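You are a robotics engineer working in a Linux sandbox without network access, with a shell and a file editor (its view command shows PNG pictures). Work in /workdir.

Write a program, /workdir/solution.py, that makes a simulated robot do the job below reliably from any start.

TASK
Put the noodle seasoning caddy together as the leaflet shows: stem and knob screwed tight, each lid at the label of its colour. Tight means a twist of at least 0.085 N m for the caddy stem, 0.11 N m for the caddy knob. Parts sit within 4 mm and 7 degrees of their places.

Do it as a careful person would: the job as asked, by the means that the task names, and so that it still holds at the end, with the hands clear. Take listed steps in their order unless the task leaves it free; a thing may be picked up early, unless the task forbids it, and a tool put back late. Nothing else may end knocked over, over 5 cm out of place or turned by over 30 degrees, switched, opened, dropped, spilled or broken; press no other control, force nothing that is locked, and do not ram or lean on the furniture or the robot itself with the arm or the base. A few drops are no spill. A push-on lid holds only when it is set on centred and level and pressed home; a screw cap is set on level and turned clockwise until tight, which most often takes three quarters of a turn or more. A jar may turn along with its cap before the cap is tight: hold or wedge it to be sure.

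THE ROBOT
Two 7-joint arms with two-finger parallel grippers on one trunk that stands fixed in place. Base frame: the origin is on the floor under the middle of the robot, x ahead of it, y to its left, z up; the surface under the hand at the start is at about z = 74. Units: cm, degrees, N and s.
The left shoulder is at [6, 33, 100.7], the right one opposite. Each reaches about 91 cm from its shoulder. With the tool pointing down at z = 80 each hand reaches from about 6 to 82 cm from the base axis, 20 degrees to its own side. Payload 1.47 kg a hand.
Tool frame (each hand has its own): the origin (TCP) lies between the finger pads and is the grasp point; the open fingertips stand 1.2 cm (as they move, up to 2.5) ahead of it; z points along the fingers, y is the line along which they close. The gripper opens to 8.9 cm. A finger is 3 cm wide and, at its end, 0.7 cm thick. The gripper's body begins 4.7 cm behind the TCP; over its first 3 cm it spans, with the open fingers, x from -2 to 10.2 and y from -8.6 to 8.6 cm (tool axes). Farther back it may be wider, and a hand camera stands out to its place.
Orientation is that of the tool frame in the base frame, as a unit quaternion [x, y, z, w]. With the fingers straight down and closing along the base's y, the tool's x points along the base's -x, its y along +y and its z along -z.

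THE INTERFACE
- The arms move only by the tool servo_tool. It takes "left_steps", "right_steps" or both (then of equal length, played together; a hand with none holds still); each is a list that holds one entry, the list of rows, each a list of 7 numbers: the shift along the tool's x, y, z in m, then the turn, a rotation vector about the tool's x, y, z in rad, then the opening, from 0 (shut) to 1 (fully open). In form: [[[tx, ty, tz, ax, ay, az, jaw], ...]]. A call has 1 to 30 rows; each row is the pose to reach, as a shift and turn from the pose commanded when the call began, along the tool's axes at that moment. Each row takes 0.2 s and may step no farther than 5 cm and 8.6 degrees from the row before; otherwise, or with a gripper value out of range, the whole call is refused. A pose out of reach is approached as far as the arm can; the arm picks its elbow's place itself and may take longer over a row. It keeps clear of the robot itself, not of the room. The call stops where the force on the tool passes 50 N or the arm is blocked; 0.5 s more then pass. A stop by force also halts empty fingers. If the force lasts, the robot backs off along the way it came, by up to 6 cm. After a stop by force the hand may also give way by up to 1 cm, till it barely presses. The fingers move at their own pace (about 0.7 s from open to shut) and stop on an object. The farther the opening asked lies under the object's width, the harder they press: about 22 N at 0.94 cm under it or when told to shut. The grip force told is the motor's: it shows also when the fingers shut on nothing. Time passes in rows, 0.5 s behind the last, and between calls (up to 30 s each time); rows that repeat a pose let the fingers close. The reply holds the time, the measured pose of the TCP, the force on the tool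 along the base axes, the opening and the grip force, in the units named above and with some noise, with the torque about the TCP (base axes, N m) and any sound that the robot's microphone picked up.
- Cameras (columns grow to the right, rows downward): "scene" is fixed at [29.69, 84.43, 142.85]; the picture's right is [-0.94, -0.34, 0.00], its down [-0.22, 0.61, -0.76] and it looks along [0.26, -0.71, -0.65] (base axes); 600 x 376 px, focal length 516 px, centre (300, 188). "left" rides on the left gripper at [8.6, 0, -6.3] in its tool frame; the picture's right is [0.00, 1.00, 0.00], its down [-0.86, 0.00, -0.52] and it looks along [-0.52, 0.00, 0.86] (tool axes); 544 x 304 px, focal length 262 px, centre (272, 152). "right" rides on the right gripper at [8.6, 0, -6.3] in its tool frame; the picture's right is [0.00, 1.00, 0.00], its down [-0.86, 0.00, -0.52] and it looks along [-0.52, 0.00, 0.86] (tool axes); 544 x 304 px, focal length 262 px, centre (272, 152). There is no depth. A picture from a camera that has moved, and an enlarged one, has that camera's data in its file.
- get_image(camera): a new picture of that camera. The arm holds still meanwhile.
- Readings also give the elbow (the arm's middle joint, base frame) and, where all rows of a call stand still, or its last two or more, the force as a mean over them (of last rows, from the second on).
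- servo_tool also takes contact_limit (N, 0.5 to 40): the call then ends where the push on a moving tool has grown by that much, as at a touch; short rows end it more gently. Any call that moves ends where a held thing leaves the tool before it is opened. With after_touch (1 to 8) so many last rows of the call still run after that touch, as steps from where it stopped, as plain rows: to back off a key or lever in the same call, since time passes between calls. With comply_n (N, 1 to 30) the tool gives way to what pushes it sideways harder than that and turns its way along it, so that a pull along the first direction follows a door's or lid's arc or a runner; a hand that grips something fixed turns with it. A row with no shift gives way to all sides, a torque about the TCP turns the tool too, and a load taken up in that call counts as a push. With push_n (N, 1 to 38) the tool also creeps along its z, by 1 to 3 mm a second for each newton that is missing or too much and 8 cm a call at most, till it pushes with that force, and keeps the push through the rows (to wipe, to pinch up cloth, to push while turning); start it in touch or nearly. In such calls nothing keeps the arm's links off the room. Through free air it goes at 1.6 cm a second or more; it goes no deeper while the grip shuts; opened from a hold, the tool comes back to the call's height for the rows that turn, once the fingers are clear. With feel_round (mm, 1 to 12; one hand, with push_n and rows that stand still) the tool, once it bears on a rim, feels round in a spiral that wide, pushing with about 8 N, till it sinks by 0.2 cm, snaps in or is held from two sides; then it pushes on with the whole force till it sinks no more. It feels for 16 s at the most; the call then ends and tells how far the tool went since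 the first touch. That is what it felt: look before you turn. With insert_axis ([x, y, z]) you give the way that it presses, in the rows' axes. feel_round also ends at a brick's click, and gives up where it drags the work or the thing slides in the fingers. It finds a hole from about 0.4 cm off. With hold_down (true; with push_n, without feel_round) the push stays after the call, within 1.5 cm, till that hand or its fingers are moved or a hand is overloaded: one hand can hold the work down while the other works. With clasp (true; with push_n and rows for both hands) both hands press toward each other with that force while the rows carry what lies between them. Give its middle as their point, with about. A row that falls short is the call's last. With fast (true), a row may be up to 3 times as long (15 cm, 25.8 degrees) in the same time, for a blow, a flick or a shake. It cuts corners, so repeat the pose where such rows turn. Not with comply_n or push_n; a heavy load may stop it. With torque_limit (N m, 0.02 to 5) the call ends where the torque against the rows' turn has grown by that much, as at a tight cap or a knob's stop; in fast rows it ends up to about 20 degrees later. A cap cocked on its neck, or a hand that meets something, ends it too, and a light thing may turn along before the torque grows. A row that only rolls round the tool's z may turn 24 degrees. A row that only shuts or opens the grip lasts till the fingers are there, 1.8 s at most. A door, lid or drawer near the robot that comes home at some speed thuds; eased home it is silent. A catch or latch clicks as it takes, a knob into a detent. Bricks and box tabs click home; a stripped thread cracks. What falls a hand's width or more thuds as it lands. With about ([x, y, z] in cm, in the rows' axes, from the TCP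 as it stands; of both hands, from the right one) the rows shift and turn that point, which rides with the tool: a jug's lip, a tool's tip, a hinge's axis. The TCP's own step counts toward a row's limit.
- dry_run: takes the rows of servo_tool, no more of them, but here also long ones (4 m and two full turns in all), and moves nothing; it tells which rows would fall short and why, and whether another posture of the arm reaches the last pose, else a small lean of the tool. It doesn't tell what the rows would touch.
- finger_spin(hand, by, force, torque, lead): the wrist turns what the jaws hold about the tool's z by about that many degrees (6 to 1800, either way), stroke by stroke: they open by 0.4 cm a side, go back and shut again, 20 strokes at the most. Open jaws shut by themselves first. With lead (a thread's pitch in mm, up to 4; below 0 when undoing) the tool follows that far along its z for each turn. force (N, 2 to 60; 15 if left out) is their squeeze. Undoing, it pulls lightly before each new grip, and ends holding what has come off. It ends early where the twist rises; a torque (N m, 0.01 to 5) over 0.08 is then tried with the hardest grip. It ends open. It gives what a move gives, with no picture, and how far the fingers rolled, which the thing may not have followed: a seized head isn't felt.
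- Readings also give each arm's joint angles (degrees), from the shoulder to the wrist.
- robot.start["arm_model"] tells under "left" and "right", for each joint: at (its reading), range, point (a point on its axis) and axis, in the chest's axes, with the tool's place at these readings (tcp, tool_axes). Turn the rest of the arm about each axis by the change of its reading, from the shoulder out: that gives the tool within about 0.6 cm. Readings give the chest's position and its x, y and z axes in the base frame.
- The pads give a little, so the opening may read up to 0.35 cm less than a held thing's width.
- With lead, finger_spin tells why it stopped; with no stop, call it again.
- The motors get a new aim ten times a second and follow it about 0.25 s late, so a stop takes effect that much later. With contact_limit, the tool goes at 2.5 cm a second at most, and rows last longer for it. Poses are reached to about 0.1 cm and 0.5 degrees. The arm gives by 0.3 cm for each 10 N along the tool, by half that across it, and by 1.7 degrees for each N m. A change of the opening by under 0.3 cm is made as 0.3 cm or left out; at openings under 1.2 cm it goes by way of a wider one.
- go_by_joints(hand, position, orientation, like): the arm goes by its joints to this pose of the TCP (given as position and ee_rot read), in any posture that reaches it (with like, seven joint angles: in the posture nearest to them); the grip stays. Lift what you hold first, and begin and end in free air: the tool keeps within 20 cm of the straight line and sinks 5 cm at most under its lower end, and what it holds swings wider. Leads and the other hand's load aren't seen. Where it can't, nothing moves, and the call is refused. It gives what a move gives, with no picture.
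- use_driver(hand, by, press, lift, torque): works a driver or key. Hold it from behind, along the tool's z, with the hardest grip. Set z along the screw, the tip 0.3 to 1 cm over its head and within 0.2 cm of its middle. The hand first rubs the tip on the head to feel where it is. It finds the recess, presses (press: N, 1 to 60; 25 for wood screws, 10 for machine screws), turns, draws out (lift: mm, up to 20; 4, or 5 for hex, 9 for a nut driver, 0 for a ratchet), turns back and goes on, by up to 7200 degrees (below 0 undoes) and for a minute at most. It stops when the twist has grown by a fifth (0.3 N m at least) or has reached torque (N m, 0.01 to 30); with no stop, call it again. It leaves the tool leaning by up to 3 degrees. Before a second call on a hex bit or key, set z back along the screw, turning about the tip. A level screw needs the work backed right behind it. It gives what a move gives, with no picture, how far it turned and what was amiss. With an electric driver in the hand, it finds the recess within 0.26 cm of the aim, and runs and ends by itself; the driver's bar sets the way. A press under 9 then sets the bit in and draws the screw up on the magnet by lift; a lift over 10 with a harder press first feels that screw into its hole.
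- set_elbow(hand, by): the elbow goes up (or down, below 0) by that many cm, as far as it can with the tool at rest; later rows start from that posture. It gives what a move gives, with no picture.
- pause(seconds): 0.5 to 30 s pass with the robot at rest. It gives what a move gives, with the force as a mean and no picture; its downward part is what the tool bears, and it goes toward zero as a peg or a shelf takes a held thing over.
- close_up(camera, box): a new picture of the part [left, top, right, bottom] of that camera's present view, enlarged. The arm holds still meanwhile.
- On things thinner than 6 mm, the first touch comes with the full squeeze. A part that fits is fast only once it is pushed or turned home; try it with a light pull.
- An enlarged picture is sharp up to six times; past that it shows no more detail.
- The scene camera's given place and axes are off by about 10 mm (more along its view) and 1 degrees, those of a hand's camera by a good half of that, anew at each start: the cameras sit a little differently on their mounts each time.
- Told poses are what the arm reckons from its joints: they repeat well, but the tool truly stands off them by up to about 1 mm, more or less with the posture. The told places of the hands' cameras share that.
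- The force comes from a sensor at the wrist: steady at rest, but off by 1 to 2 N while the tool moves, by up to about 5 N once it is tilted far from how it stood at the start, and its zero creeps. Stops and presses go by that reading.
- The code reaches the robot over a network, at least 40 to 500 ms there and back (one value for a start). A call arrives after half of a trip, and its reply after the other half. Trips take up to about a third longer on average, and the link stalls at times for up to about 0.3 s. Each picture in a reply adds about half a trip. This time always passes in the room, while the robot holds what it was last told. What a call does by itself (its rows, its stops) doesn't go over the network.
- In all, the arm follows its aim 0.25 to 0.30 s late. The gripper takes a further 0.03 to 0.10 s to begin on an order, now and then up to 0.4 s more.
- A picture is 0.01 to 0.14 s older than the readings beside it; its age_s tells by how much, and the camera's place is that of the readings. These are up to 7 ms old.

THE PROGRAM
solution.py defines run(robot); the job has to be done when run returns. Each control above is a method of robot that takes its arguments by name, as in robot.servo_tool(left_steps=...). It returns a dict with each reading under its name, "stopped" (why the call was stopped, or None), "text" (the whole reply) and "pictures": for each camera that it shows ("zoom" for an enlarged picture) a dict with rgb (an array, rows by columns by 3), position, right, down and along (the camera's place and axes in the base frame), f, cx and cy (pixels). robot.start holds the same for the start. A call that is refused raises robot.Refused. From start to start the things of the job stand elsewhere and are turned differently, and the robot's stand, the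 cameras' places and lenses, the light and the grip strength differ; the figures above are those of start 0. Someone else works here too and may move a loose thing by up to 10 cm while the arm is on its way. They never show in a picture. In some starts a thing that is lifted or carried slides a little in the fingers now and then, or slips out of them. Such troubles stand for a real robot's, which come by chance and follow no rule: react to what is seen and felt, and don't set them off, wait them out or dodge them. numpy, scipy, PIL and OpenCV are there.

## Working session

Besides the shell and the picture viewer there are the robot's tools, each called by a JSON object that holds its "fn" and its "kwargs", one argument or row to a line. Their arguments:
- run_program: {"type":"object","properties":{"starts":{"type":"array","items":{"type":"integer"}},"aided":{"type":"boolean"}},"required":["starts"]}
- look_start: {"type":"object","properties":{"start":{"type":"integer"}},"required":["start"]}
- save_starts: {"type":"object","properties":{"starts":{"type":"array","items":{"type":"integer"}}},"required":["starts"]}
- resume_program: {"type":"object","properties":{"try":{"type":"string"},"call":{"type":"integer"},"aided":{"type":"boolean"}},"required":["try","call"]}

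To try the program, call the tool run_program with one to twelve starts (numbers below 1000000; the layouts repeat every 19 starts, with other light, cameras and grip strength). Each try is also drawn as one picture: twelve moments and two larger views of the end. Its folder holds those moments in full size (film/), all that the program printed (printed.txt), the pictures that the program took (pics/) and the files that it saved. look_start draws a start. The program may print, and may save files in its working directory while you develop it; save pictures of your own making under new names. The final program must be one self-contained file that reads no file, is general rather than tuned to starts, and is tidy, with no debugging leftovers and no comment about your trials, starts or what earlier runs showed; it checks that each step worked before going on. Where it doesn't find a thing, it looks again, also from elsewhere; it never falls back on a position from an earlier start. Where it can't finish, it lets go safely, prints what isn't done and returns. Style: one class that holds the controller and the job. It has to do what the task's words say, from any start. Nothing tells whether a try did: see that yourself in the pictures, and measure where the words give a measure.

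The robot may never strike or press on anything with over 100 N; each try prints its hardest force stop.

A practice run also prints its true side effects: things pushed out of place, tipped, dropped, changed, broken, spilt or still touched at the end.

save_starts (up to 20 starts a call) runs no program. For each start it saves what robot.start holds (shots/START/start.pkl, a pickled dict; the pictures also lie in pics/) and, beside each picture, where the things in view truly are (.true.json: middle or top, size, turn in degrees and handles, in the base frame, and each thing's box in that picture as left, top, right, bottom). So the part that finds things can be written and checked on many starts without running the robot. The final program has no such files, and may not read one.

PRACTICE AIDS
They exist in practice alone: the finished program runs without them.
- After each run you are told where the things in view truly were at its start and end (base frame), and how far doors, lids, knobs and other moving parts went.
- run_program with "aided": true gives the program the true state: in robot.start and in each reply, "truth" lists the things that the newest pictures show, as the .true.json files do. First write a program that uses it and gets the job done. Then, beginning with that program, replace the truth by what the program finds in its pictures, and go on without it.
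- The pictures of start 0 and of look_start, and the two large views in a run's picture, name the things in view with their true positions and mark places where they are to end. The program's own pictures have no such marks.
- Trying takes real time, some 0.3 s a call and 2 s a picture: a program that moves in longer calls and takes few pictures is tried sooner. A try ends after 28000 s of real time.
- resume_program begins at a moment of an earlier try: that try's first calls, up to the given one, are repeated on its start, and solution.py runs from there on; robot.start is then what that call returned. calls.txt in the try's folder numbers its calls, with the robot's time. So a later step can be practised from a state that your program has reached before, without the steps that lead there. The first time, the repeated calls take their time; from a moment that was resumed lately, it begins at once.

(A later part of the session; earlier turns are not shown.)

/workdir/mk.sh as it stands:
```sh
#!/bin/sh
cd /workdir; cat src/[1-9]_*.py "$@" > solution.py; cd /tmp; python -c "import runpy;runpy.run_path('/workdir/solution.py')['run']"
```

```bash
cd /workdir && cat src/3_vision.py src/4_find.py
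```

```text
# ---------------------------------------------------------------- seeing

HUES = {"red": (-2, 11), "wood": (24, 13), "yellow": (50, 10), "green": (125, 40), "blue": (215, 25)}


def ramp(value, low, high):
    return np.clip((value - low) / (high - low), 0, 1)


def likeness(colour, rgb):
    """How much each pixel looks like the colour, from 0 to 1. The bare table reads (1, 1, 1)."""
    hue, _, most = cv2.split(cv2.cvtColor(rgb, cv2.COLOR_RGB2HSV))
    least = rgb.min(axis=-1)
    saturation = (most - least) / (most + 0.06)
    if colour == "glass":
        red, green, blue = cv2.split(rgb)
        tint = np.minimum(green - (red + blue) / 2, green - red) / (green + 0.2)
        return ramp(tint, 0.008, 0.035) * ramp(saturation, 0.45, 0.3)
    if colour == "ink":
        return ramp(least, 0.8, 0.45)
    if colour in ("metal", "shine", "paper"):
        return ramp(saturation, 0.45, 0.25) * ramp(least, 0.15, 0.4)
    if colour == "hole":
        return ramp(most, 0.9, 0.3)
    middle, spread = HUES[colour]
    return ramp(abs(wrap(hue - middle)), spread + 3, spread - 3) * ramp(saturation, 0.25, 0.45)


def table_colour(rgb):
    """The commonest bright and pale colour in a picture."""
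    pixels = rgb[::4, ::4].reshape(-1, 3).astype(float)
    pale = np.ptp(pixels, axis=1) < 0.4 * pixels.max(axis=1)
    return np.median(pixels[pale & (pixels[:, 1] > np.median(pixels[:, 1]))], axis=0)


def make_view(picture, hand, white, mount, blockers):
    """A picture with its colour cast taken out. blockers are the solids of the hand that it may show."""
    told = frame(picture["position"])
    told[:3, :3] = np.column_stack([picture["right"], picture["down"], picture["along"]])
    rgb = np.minimum(picture["rgb"] / white, 250 / white.max()).astype(np.float32)
    return SimpleNamespace(rgb=rgb, told=told, pose=told @ mount,
                           f=picture["f"], centre=np.array([picture["cx"], picture["cy"]]) - 0.5,
                           size=np.array(picture["rgb"].shape[1::-1]), blockers=blockers, hand=hand, maps={})


def project(view, points, camera=None):
    camera = view.pose if camera is None else camera
    local = (points - camera[:3, 3]) @ camera[:3, :3]
    return view.centre + view.f * local[..., :2] / np.maximum(local[..., 2:], 0.5)


def pixels_per_cm(view, point):
    return view.f / max((point - view.pose[:3, 3]) @ view.pose[:3, 2], 0.5)


def in_picture(view, pixels, margin=0):
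    return ((pixels >= margin) & (pixels <= view.size - 1 - margin)).all(axis=-1)


def in_front(view, solid):
    """The corners of what lies in front of the camera of a convex solid."""
    depth = (solid - view.pose[:3, 3]) @ view.pose[:3, 2] - 0.5
    seen = depth >= 0
    share = depth[seen, None] / (depth[seen, None] - depth[~seen])
    cuts = solid[seen, None] + share[..., None] * (solid[~seen] - solid[seen, None])
    return np.vstack([solid[seen], cuts.reshape(-1, 3)])


def cover(view, solids, margin=0):
    """For each pixel the top of the highest of these solids that it shows, or 0; margin widens them."""
    tops = np.zeros(view.size[::-1], np.float32)
    for solid in sorted(solids, key=lambda solid: solid[:, 2].max()):
        corners = in_front(view, solid)
        if len(corners):
            hull = cv2.convexHull(np.round(project(view, corners).clip(-2e4, 2e4)).astype(np.int32))
            cv2.fillConvexPoly(tops, hull, solid[:, 2].max())
            cv2.polylines(tops, [hull], True, solid[:, 2].max(), int(2 * margin + 1))
    return tops


def solids_of(kind, pose):
    return [carry(pose, solid) for _, solid in SHAPES[kind].solids]


def hidden_under(view, kind, pose, hiders):
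    """For each pixel the height under which the hand, or a solid that isn't behind the thing, hides it."""
    ray, margin = pose[:3, 3] - view.pose[:3, 3], 1 + view.f / 150
    farthest = (np.vstack(solids_of(kind, pose)) @ ray).max()
    nearer = [solid for solid in hiders if (solid @ ray).min() < farthest]
    return 2 * cover(view, view.blockers, margin) + cover(view, nearer, margin)


def outline(view, kind, pose, tops):
    """Points of a thing that should show as edges: places in its frame, picture normals, colours.

    tops holds for each pixel the height under which something else hides it.
    """
    form = SHAPES[kind]
    spacing = max(2.5, 0.15 * pixels_per_cm(view, pose[:3, 3]))
    flat = [project(view, solid).astype(np.float32) for solid in solids_of(kind, pose)]
    orders = [cv2.convexHull(pixels, clockwise=True, returnPoints=False)[:, 0] for pixels in flat]
    loops = [(colour, solid[order]) for (colour, solid), order in zip(form.solids, orders)]
    found = []
    for index, (colour, loop) in enumerate(loops + list(form.marks)):
        loop = np.vstack([loop, loop[:1]])
        steps = np.diff(project(view, carry(pose, loop)), axis=0)
        run = np.r_[0, np.cumsum(np.linalg.norm(steps, axis=1))]
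        stations = np.linspace(0, run[-1], int(np.clip(run[-1] / spacing, 8, 160)), endpoint=False)
        points = np.column_stack([np.interp(stations, run, column) for column in loop.T])
        edges = np.minimum(np.searchsorted(run, stations, "right") - 1, len(steps) - 1)
        normals = unit(steps[edges] @ [[0, 1], [-1, 0]])
        places = carry(pose, points)
        pixels = project(view, places)
        keep = in_picture(view, pixels, 2)
        keep[keep] = tops[tuple(np.round(pixels[keep]).astype(int).T[::-1])] < places[keep, 2] + 0.15
        for other, order in enumerate(orders):
            if other != index < len(loops):
                keep[keep] = [cv2.pointPolygonTest(flat[other][order], tuple(pixel), True) < -0.5
                              for pixel in pixels[keep] + normals[keep]]
        if keep.any():
            found.append((points[keep], normals[keep], colour))
    return found


def edge_strength(view, pixels, normals, colour, reach):
    """For each pixel, how much of an edge of that colour lies at each half pixel along its normal."""
    offsets = np.arange(-2 * reach - 5, 2 * reach + 6) / 2
    places = (pixels[:, None] + offsets[:, None] * normals[:, None]).astype(np.float32)
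    side = (0.7 * normals @ [[0, 1], [-1, 0]]).astype(np.float32)[:, None]
    rgb = sum(cv2.remap(view.rgb, places + k * side, None, cv2.INTER_LINEAR, borderMode=cv2.BORDER_REPLICATE)
              for k in (-1, 0, 1)) / 3
    change = rgb[:, 6:-4] - rgb[:, 4:-6]
    alike = likeness(colour, rgb)
    inner, outer = np.maximum(alike[:, :-10], alike[:, 2:-8]), np.minimum(alike[:, 10:], alike[:, 8:-2])
    if colour in ("metal", "paper"):
        return np.abs(change).max(axis=2) * (0.3 + 0.7 * inner)
    if colour == "shine":
        return np.maximum(-change.min(axis=2), 0) * (0.15 + 0.85 * inner * (1 - outer))
    if colour == "hole":
        return np.maximum(change.max(axis=2), 0)
    if colour == "glass":
        tint = np.maximum(change[..., 0] - 0.6 * change[..., 1], 0) * 4 * (0.15 + 0.85 * inner)
        return np.maximum(tint, 0.4 * np.abs(change).min(axis=2))
    return np.abs(change).max(axis=2) * (0.1 + 0.9 * inner * (1 - outer))


def fit(views, kind, pose, freedoms, hiders=()):
    """Moves a thing until its outline lies on the edges in the views.

    freedoms holds one row for each way it may move: the likely shift and turn (base axes, about
    its origin). Gives the pose, the matches, and the share of the outline that found an edge: all
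    told (support), and with its points counted by how much they tell about the freedoms (proof).
    """
    freedoms = np.asarray(freedoms, float)

    def placed(amounts):
        motion = amounts @ freedoms
        result = frame(turn=motion[3:]) @ pose
        result[:3, 3] = pose[:3, 3] + motion[:3]
        return result

    views = [view for view in views if in_picture(view, project(view, pose[:3, 3]), -60)]
    masks = [hidden_under(view, kind, pose, hiders) for view in views]
    amounts = np.zeros(len(freedoms))
    trials = np.random.default_rng(0).normal(size=(1200, len(freedoms))).clip(-2.5, 2.5)
    for doubt in (1.0, 0.35, 0.1, 0.0, 0.0):
        here, nudged = placed(amounts), [placed(amounts + 0.01 * way) for way in np.eye(len(freedoms))]
        groups = []
        for view, mask in zip(views, masks):
            for points, normals, colour in outline(view, kind, here, mask):
                pixels = project(view, carry(here, points))
                slopes = np.column_stack([((project(view, carry(other, points)) - pixels) * normals).sum(axis=1)
                                          for other in nudged]) / 0.01
                groups.append((view, points, normals, colour, pixels, slopes))
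        if sum(len(group[1]) for group in groups) < 12:
            return SimpleNamespace(pose=pose, support=0.0, proof=0.0, matches=[])
        slopes = np.vstack([group[5] for group in groups])
        typical = np.percentile(np.linalg.norm(slopes, axis=1), 80)
        reach = int(min(2.5 * doubt * typical, 70)) + 3
        strength = np.vstack([edge_strength(view, pixels, normals, colour, reach)
                              for view, _, normals, colour, pixels, _ in groups]).astype(np.float32)
        rows = np.arange(len(strength))
        if doubt:
            votes = cv2.GaussianBlur(strength / (strength + 0.08), (0, 1), max(1.0, 0.5 * doubt * typical))
            votes[:, [0, -1]] = np.median(votes)
            every = rows[::1 + len(rows) // 600]
            columns = np.round(2 * (doubt * trials @ slopes[every].T + reach)).astype(int).clip(0, 4 * reach)
            scores = votes[every, columns].mean(axis=1) * (1 - 0.01 * ((amounts + doubt * trials) ** 2).mean(axis=1))
            amounts = amounts + doubt * trials[np.argsort(scores)[-5:]].mean(axis=0)
            continue
        peak = 1 + (strength * np.hanning(4 * reach + 9)[4:-4])[:, 1:-1].argmax(axis=1)
        before, top, after = (strength[rows, peak + k] for k in (-1, 0, 1))
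        offsets = (peak + ((after - before) / (2 * np.maximum(2 * top - before - after, 1e-4))).clip(-1, 1)) / 2 - reach
        weights = top / (top + 0.05)
        step = least_squares(lambda s: np.r_[weights * (slopes @ s - offsets), 0.5 * (amounts + s)],
                             0 * amounts, loss="cauchy", f_scale=0.6).x
        amounts = amounts + step
    good = (np.abs(slopes @ step - offsets) < 1.5) & (top > 0.025)
    matches, first = [], 0
    for view, points, normals, _, pixels, _ in groups:
        span = slice(first, first + len(points))
        first += len(points)
        seen = pixels + offsets[span, None] * normals
        matches.append((view, points[good[span]], normals[good[span]], seen[good[span]]))
    proof = np.mean((good * weights) @ abs(slopes) / (abs(slopes).sum(axis=0) + 1e-6))
    return SimpleNamespace(pose=placed(amounts), support=good.mean(), proof=proof, matches=matches)


def on_table(shift, turn=0.0):
    """The freedoms of a thing that may slide and turn on the table."""
    return np.diag([shift, shift, 0, 0, 0, turn])[[0, 1, 5] if turn else [0, 1]]


def anyhow(shift, turn):
    return np.diag([shift] * 3 + [turn] * 3)


# ---------------------------------------------------------------- finding things on the table

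PLAINEST = ("tray", "leaflet", "block", *PAINTS, "pot", "knob", "spoon", "stem")
CELL, CORNER, CELLS = 0.3, np.array([15.0, -48.0]), (280, 420)
LABEL_SPOTS = lattice((-3, -1, 1, 3), (-0.6, 0.6), [0])


def spots(radii, heights, middle=(0, 0, 0)):
    return np.vstack([circle(radius, z, int(4 + 3 * radius)) for radius in radii for z in heights]) + middle


def border(half_x, half_y, z):
    along = np.linspace(-1, 1, 7)
    return np.vstack([lattice(half_x * along, (-half_y, half_y), [z]), lattice((-half_x, half_x), half_y * along, [z])])


# For each kind: the turns to try, and points round its foot with a colour that speaks for or against it.
PROBES = {
    "tray": (range(0, 180, 3), [
        ("wood", 0.6, np.vstack([spots([1], [0], ring) for ring in RINGS] + [lattice([-8.2, 0, 8.2], [-6, 6], [1.6])])),
        ("paint", 0.5, np.vstack([label + LABEL_SPOTS for label in LABELS])),
        ("wood", -0.3, border(9.6, 10.4, 1.6))]),
    "block": (range(0, 180, 4), [
        ("wood", 1.0, np.vstack([border(8.4, 2.4, z) for z in (1, 7.5)])),
        ("wood", -0.5, border(10, 4, 7.5))]),
    "leaflet": (range(-45, 46, 2), [
        ("ink", 0.5, carry(LEAFLET_FACE, lattice((2, 4, 6, 8, 9.6), (-19, -16.6, -14, -11.6), [0]))),
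        ("ink", 0.5, carry(LEAFLET_FACE, lattice((4.5, 16.5), (-17, -14, -7, -4, 4, 7, 14, 17), [0]))),
        ("ink", -1.0, carry(LEAFLET_FACE, lattice((0.3, 12.5), np.linspace(-20, 20, 9), [0]))),
        ("ink", -0.5, carry(LEAFLET_FACE, lattice((2, 8, 9.6), (-9, -1.5, 1.5, 9, 11.5, 19.5), [0])))]),
    "pot": ([0], [("glass", 1.0, spots((1, 2.3), (1, 3.5, 6.3))), ("glass", -0.5, spots([5], [3.5]))]),
    "stem": ([0], [("contrast", 1.0, spots([0.3], range(1, 12, 2))), ("contrast", -0.7, spots([2.5], (3, 9)))]),
    "lying stem": (range(0, 360, 4), [
        ("contrast", 0.8, np.vstack([lattice(range(-11, 1), [0], [1.2]), lattice([-0.2], (-1, 1), [1.4])])),
        ("contrast", -0.8, np.vstack([lattice(range(-11, 1, 2), (-2.4, 2.4), [1]), lattice((-15, 2.5), [0], [1])]))]),
    "knob": ([0], [("wood", 1.0, spots((0.7, 1.5), [2.2])), ("wood", -0.7, spots([2.8], [2.2]))]),
    "spoon": (range(0, 360, 6), [
        ("wood", 0.8, spots([0.7], [1.4], (-0.8, 0, 0))),
        ("wood", -0.5, spots([2.4], [1.4], (-0.8, 0, 0))),
        ("contrast", 0.5, np.array([(x, 0, 0.9 if x < 4 else 0.3) for x in (1.5, 2.3, 3.1, 3.9, 4.7, 5.5, 6, 6.4)])),
        ("contrast", -0.3, lattice((3, 4.5), (-1.2, 1.2), [0.9]))]),
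    **{paint: ([0], [(paint, 1.0, spots((1.5, 2.3), [1.6])), (paint, -0.7, spots([3.8], [1.6]))]) for paint in PAINTS},
}


def caddy_probes(seats):
    """Probes for a tray whose labels are known, and which these parts may partly hide."""
    lids = [seat for seat in seats if seat.kind in PAINTS]
    return range(0, 360, 3), [
        ("wood", 0.3, lattice([-8.2, 0, 8.2], [-6, 0, 6], [TRAY_TOP])), PROBES["tray"][1][-1],
        *((lid.kind, 0.2, label + LABEL_SPOTS) for lid, label in zip(lids, LABELS)),
        *((lid.kind, 0.2, carry(lid.place, spots([2], [LID_HEIGHT]))) for lid in lids if lid.filled)]


def colour_map(view, colour):
    """The likeness of a whole picture. Bare metal is told by its contrast with what lies round it."""
    if colour not in view.maps:
        if colour == "contrast":
            grey = view.rgb.mean(axis=2)
            wide, narrow = (np.ones((2 * int(view.f / share) + 1,) * 2, np.uint8) for share in (24, 200))
            ground = cv2.morphologyEx(cv2.medianBlur(grey, 5), cv2.MORPH_CLOSE, wide)
            darker = 1 - cv2.morphologyEx(grey, cv2.MORPH_OPEN, narrow) / (ground + 0.01)
            view.maps[colour] = ramp(darker, 0.07, 0.25) * likeness("metal", view.rgb)
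        elif colour == "paint":
            view.maps[colour] = np.max([colour_map(view, paint) for paint in PAINTS], axis=0)
        else:
            view.maps[colour] = likeness(colour, view.rgb)
    return view.maps[colour]


def plan_view(view, image, height):
    """What a picture shows of the level plane at that height over the table, cell by cell."""
    grid = np.array([[0, CELL, CORNER[0]], [CELL, 0, CORNER[1]], [0, 0, TABLE + height], [0, 0, 1]])
    lens = np.array([[view.f, 0, view.centre[0]], [0, view.f, view.centre[1]], [0, 0, 1]])
    return cv2.warpPerspective(image.astype(np.float32), lens @ np.linalg.inv(view.pose)[:3] @ grid, CELLS[::-1],
                               flags=cv2.INTER_LINEAR | cv2.WARP_INVERSE_MAP)


def candidates(views, yaws, probes, explained=(), doubt=0):
    """The scores and places (x, y, yaw) that suit the probes best, leaving out the explained solids.

    doubt is taken off the scores, cell by cell.
    """
    free = [cover(view, [*view.blockers, *explained], view.f / 130) == 0 for view in views]
    planes, pad = {}, 90
    for colour, _, points in probes:
        for height in set(points[:, 2].round(1)):
            seen = sum(plan_view(view, mask, height) for view, mask in zip(views, free))
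            shown = sum(plan_view(view, mask * colour_map(view, colour), height) for view, mask in zip(views, free))
            planes[colour, height] = np.pad(shown / (seen + 0.7), pad)
    best, turn = np.full(CELLS, -1, np.float32), np.zeros(CELLS)
    for yaw in yaws:
        score = np.zeros(CELLS, np.float32)
        for colour, weight, points in probes:
            starts = pad + np.round(carry(frame(turn=yaw * UP), points)[:, :2] / CELL).astype(int)
            score += weight / len(points) * sum(planes[colour, height][row:, column:][:CELLS[0], :CELLS[1]]
                                                for (row, column), height in zip(starts, points[:, 2].round(1)))
        turn[score > best] = yaw
        best = np.maximum(best, score)
    best -= doubt
    found = []
    for _ in range(4):
        row, column = np.unravel_index(best.argmax(), CELLS)
        found.append((best[row, column], (*CORNER + CELL * np.array([row, column]), turn[row, column])))
        cv2.circle(best, (int(column), int(row)), 6, -1, -1)
    return found


def outside(places):
    """How far each cell lies outside the area that these places span."""
    away = np.ones(CELLS, np.uint8)
    cv2.fillConvexPoly(away, cv2.convexHull(((np.array(places)[:, :2] - CORNER) / CELL)[:, ::-1].astype(np.int32)), 0)
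    return CELL * cv2.distanceTransform(away, cv2.DIST_L2, 5)


def unlikely(things):
    """For each cell, how unlikely a small part is there: far from all these things, or inside a big one."""
    corners = {id(thing): np.vstack(solids_of(thing.kind, thing.pose)) for thing in things}
    inside = [outside(corners[id(thing)]) < 1.2 for thing in things if thing.kind in ("leaflet", "block")]
    return 0.6 * ramp(outside(np.vstack(list(corners.values()))), 8, 30) + sum(inside)


def thing_at(kind, pose, moved=False):
    """checked: it is known for sure how the thing stands or lies. moved: the robot has set it down there."""
    return SimpleNamespace(kind=kind, pose=pose, checked=False, moved=moved)


def hiders_of(thing, things):
    return [solid for other in things if other is not thing for solid in solids_of(other.kind, other.pose)]


def middle_of(thing):
    corners = np.vstack(solids_of(thing.kind, thing.pose))
    return (corners.min(axis=0) + corners.max(axis=0)) / 2


def pieces_of(thing):
    """The middles of a thing's pieces."""
    return np.array([solid.mean(axis=0) for solid in solids_of(thing.kind, thing.pose)])


def bulk_of(kind):
    """The colour and the corners of a thing's biggest piece."""
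    return max(SHAPES[kind].solids, key=lambda piece: np.ptp(piece[1], axis=0).prod())


def heart_of(thing):
    return carry(thing.pose, bulk_of(thing.kind)[1].mean(axis=0))


def is_there(views, thing, things, unseen):
    """Whether a thing's colour shows at its place. unseen is the answer if no view shows a good part of that."""
    colour, solid = bulk_of(thing.kind)
    corners, hiders, shares = carry(thing.pose, solid), hiders_of(thing, things), []
    for view in views:
        if colour not in ("metal", "paper") and in_picture(view, project(view, corners)).all():
            whole, tops = cover(view, [corners]) > 0, hidden_under(view, thing.kind, thing.pose, hiders)
            shown = whole & (tops < corners[:, 2].mean())
            if shown.sum() > 0.6 * whole.sum():
                shares.append(colour_map(view, colour)[shown].mean())
    return np.mean(shares) > (0.1 if colour == "glass" else 0.22) if shares else unseen


def sliding(thing, shift):
    """How a thing may have moved on the table. The turn of a round part that stands doesn't show."""
    turn = {"tray": 5, "block": 4, "leaflet": 2}.get(thing.kind, 10 * (stance_of(thing) == "lying"))
    return on_table(shift, turn * shift)


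def find_all(views, kinds, known, refuted, exact, upset):
    """Finds one thing for each of the kinds, the plainest first, so that each explains its part of the views.

    refuted holds earlier finds that a close look didn't bear out. exact: the cameras have been measured.
    upset: parts may have fallen over.
    """
    found = []
    for kind in sorted(kinds, key=PLAINEST.index):
        explained = hiders_of(None, known + found)
        doubt = unlikely(known + found) if kind in ("knob", "stem", "spoon") else 0
        doubt += sum(0.3 * (outside([thing.pose[:3, 3]]) < 3) for thing in refuted if thing.kind == kind)
        sought = [(kind, STANCES.get(kind, ["standing"])[0])] + [("lying stem", "lying")] * (upset and kind == "stem")
        guesses = [(score, thing_at(kind, resting_pose(kind, stance, *place))) for name, stance in sought
                   for score, place in candidates(views, *PROBES[name], explained, doubt)]
        least = max(0.2, 0.65 * max(score for score, _ in guesses))
        fits = [(score, fit(views, kind, guess.pose, sliding(guess, 0.4), explained))
                for score, guess in guesses if score > least]
        score, best = max(fits, key=lambda pair: pair[0] * (pair[1].support + 0.1), default=(0, None))
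        if best and (best.support > 0.3 or not exact or upset and kind in STANCES):
            found.append(thing_at(kind, best.pose))
    return found


def height_of(kind, pose):
    """How far the lowest point of a part's biggest piece is above the table."""
    return carry(pose, bulk_of(kind)[1])[:, 2].min() - TABLE


def is_propped(thing):
    """Whether a spoon lies on something. On the bare table it lies level on its head, or with its bowl down."""
    return thing.kind == "spoon" and not (-0.04 < thing.pose[2, 2] < 0.24 and thing.pose[2, 3] < TABLE + 1.9)


def rested(kind, pose):
    """A round part's pose kept out of the table, and with its x on top if it lies."""
    pose, axis = pose.copy(), pose[:3, 2]
    if stance_of(thing_at(kind, pose)) == "lying":
        pose[:3, 1] = unit(np.cross(axis, UP))
        pose[:3, 0] = np.cross(pose[:3, 1], axis)
    return shifted(pose, max(-height_of(kind, pose), 0) * UP)


def best_fit(fits):
    return max(fits, key=lambda match: match.support)


def brought_to(thing, turned):
    """The pose in which a part, turned so, touches the table where it is thought to be."""
    shift = heart_of(thing) - heart_of(thing_at(thing.kind, turned))
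    return shifted(turned, (*shift[:2], -height_of(thing.kind, turned)))


def identify(views, thing, hiders):
    """Finds how a part rests by trying all its stances round its rough place. It may be propped up by something.

    A pot looks much the same from both ends, so it is taken to be the way round that it was thought to be.
    """
    kind, fits = thing.kind, []

    def loosely(pose):
        return fit(views, kind, fit(views, kind, pose, anyhow(0.5, 6), hiders).pose, anyhow(0.2, 3), hiders)

    for stance in STANCES[kind]:
        for yaw in range(0, 360, 15 if kind == "spoon" else 30) if stance == "lying" else [0]:
            guess = thing_at(kind, resting_pose(kind, stance, yaw=yaw))
            guess.pose = shifted(guess.pose, (heart_of(thing) - heart_of(guess)) * (1, 1, 0))
            fits.append(fit(views, kind, guess.pose, sliding(guess, 0.45 if kind == "spoon" else 0.9), hiders))
    flat = thing_at(kind, best_fit(fits).pose)
    result = fit(views, kind, flat.pose, sliding(flat, 0.15), hiders)
    if kind == "spoon":
        tilting = np.vstack([sliding(flat, 0.25), [0, 0, 0.06, 0, 0, 0], [0, 0, 0, *3 * flat.pose[:3, 1]]])
        starts = [result.pose @ frame(turn=(0, -tilt, 0)) for tilt in (0, 8, 15, 22, 29)]
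        propped = best_fit(fit(views, kind, shifted(start, -height_of(kind, start) * UP), tilting, hiders)
                           for start in starts)
        propped = fit(views, kind, propped.pose, tilting / 2, hiders)
        if abs(propped.pose[2, 2] - result.pose[2, 2]) > 0.08 or propped.support > result.support + 0.1:
            result = propped
    free = loosely(result.pose)
    if free.support < 0.65:
        starts = [brought_to(thing, frame(turn=tilt * heading(yaw)))
                  for tilt in range(30, 180, 30) for yaw in range(0, 360, 30)]
        askew = best_fit(fit(views, kind, start, anyhow(0.8, 8), hiders) for start in starts)
        free = best_fit([free, loosely(askew.pose)])
    if free.support > result.support + 0.15:
        result = free
    if kind == "pot" and result.pose[:3, 2] @ thing.pose[:3, 2] < 0:
        result.pose = result.pose @ turned_over(kind)
    result.pose = rested(kind, result.pose)
    return result


def fit_held(views, kind, pose, tool):
    """Finds how a part sits in the fingers. It may have slid down or swivelled, if that suits the views better."""
    axes, pinched = tool[:3, :3].T, carry(tool, (0, 0, 1.5))
    slides, turns = np.hstack([axes * [[0.2], [0.08], [0.2]], 0 * axes]), axes * [[0.6], [2.5], [0.6]]
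    swivels = np.hstack([np.cross(np.radians(turns), pose[:3, 3] - pinched), turns])
    usual = np.vstack([np.r_[0.2 * pose[:3, 2], 0, 0, 0], slides[1], swivels]) if kind == "spoon" else slides

    def credit(match):
        sideways = gap(carry(match.pose @ np.linalg.inv(pose), pinched), pinched)
        return match.proof - 0.5 * max(sideways - 0.3, 0)

    result = fit(views, kind, pose, usual)
    for rough, lead in ((usual, 0.02), (3 * np.array([slides[0], slides[2], swivels[1]]), 0.15)):
        starts = [fit(views, kind, shifted(pose, -depth * UP), rough).pose for depth in (0, 0.5, 1.0, 1.5, 2.0)]
        other = max((fit(views, kind, start, usual) for start in starts), key=credit)
        if credit(other) > credit(result) + lead:
            result = other
    if kind == "stem" and result.pose[2, 3] > pose[2, 3]:  # its height shows badly, and it can't have slid up
        result = fit(views, kind, pose, slides[:2])
    return result


def label_colours(views, tray):
    """The paint of the label beside each ring."""
    votes = np.zeros((len(LABELS), len(PAINTS)))
    for view in views:
        for index, label in enumerate(LABELS):
            pixels = project(view, carry(tray, label + lattice(np.linspace(-3, 3, 15), (-0.5, 0, 0.5), [0])))
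            if in_picture(view, pixels).all():
                columns, rows = pixels.round().astype(int).T
                votes[index] += [colour_map(view, paint)[rows, columns].mean() for paint in PAINTS]
    return [PAINTS[index] for index in linear_sum_assignment(votes, maximize=True)[1]]


def camera_mount(views, things, others):
    """How a hand's camera really sits, from views of the same things from many sides; None if they disagree.

    The other unknowns are the things' height and places, and by how much the tool stands off its told
    poses: by one tilt in all views, and by a little in each. All are counted in their usual sizes.
    """
    sizes = np.r_[[0.55] * 6, 0.03, 0.3, 0.3, [3, 3, 5] * len(things), ([0.04] * 3 + [0.15] * 3) * len(views)]

    def misses(amounts):
        mount, height, tilt, moves, errors = np.split(amounts * sizes, np.cumsum([6, 1, 2, 3 * len(things)]))
        poses = [shifted(thing.pose, (x, y, *height)) @ frame(turn=turn * UP)
                 for thing, (x, y, turn) in zip(things, moves.reshape(-1, 3))]
        result = [amounts]
        for view, error, found in zip(views, errors.reshape(-1, 6), matches):
            tcp = (view.told @ np.linalg.inv(LENS))[:3, 3]
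            camera = shifted(view.told, -tcp) @ frame(mount[:3], mount[3:])
            camera = frame(tcp + error[:3], error[3:] + (*tilt, 0)) @ camera
            pixels = np.concatenate([[], *(dot(project(view, carry(poses[index], points), camera) - seen, normals)[:, 0]
                                           for index, _, points, normals, seen in found)])
            result.append(pixels * np.sqrt(200 / max(len(pixels), 200)))
        return np.concatenate(result)

    amounts, mount = 0 * sizes, np.eye(4)
    for shift in (1.0, 0.3):
        matches = [[] for _ in views]
        for view, found in zip(views, matches):
            view.pose = view.told @ mount
            for index, thing in enumerate(things):
                hiders = hiders_of(thing, others)
                rough = fit([view], thing.kind, thing.pose, on_table(shift, 2 * (thing.kind == "tray")), hiders)
                fine = fit([view], thing.kind, rough.pose, anyhow(0.3, 1), hiders)
                found += [(index, *match) for match in fine.matches if fine.support > 0.5]
        amounts = least_squares(misses, amounts, loss="soft_l1", f_scale=1.5, ftol=1e-5).x
        mount = frame(*np.split((amounts * sizes)[:6], 2))
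    errors = amounts[len(amounts) - 6 * len(views):].reshape(-1, 6)
    agreeing = sum(bool(found) and abs(error).max() < 4 for found, error in zip(matches, errors))
    return mount if agreeing >= max(len(views) - 1, 5) else None
```

```bash
cd /workdir && sed -i 's/\btrials\b/draws/g' src/3_vision.py && ./mk.sh && awk 'length>120' solution.py; grep -n "draws" solution.py; tail -5 solution.py
```

```text
332:    draws = np.random.default_rng(0).normal(size=(1200, len(freedoms))).clip(-2.5, 2.5)
354:            columns = np.round(2 * (doubt * draws @ slopes[every].T + reach)).astype(int).clip(0, 4 * reach)
355:            scores = votes[every, columns].mean(axis=1) * (1 - 0.01 * ((amounts + doubt * draws) ** 2).mean(axis=1))
356:            amounts = amounts + doubt * draws[np.argsort(scores)[-5:]].mean(axis=0)
        print("Not done: " + ", ".join(map(name_of, missing)) if missing else "The caddy is put together.")


def run(robot):
    CaddyBuilder(robot).build()
```

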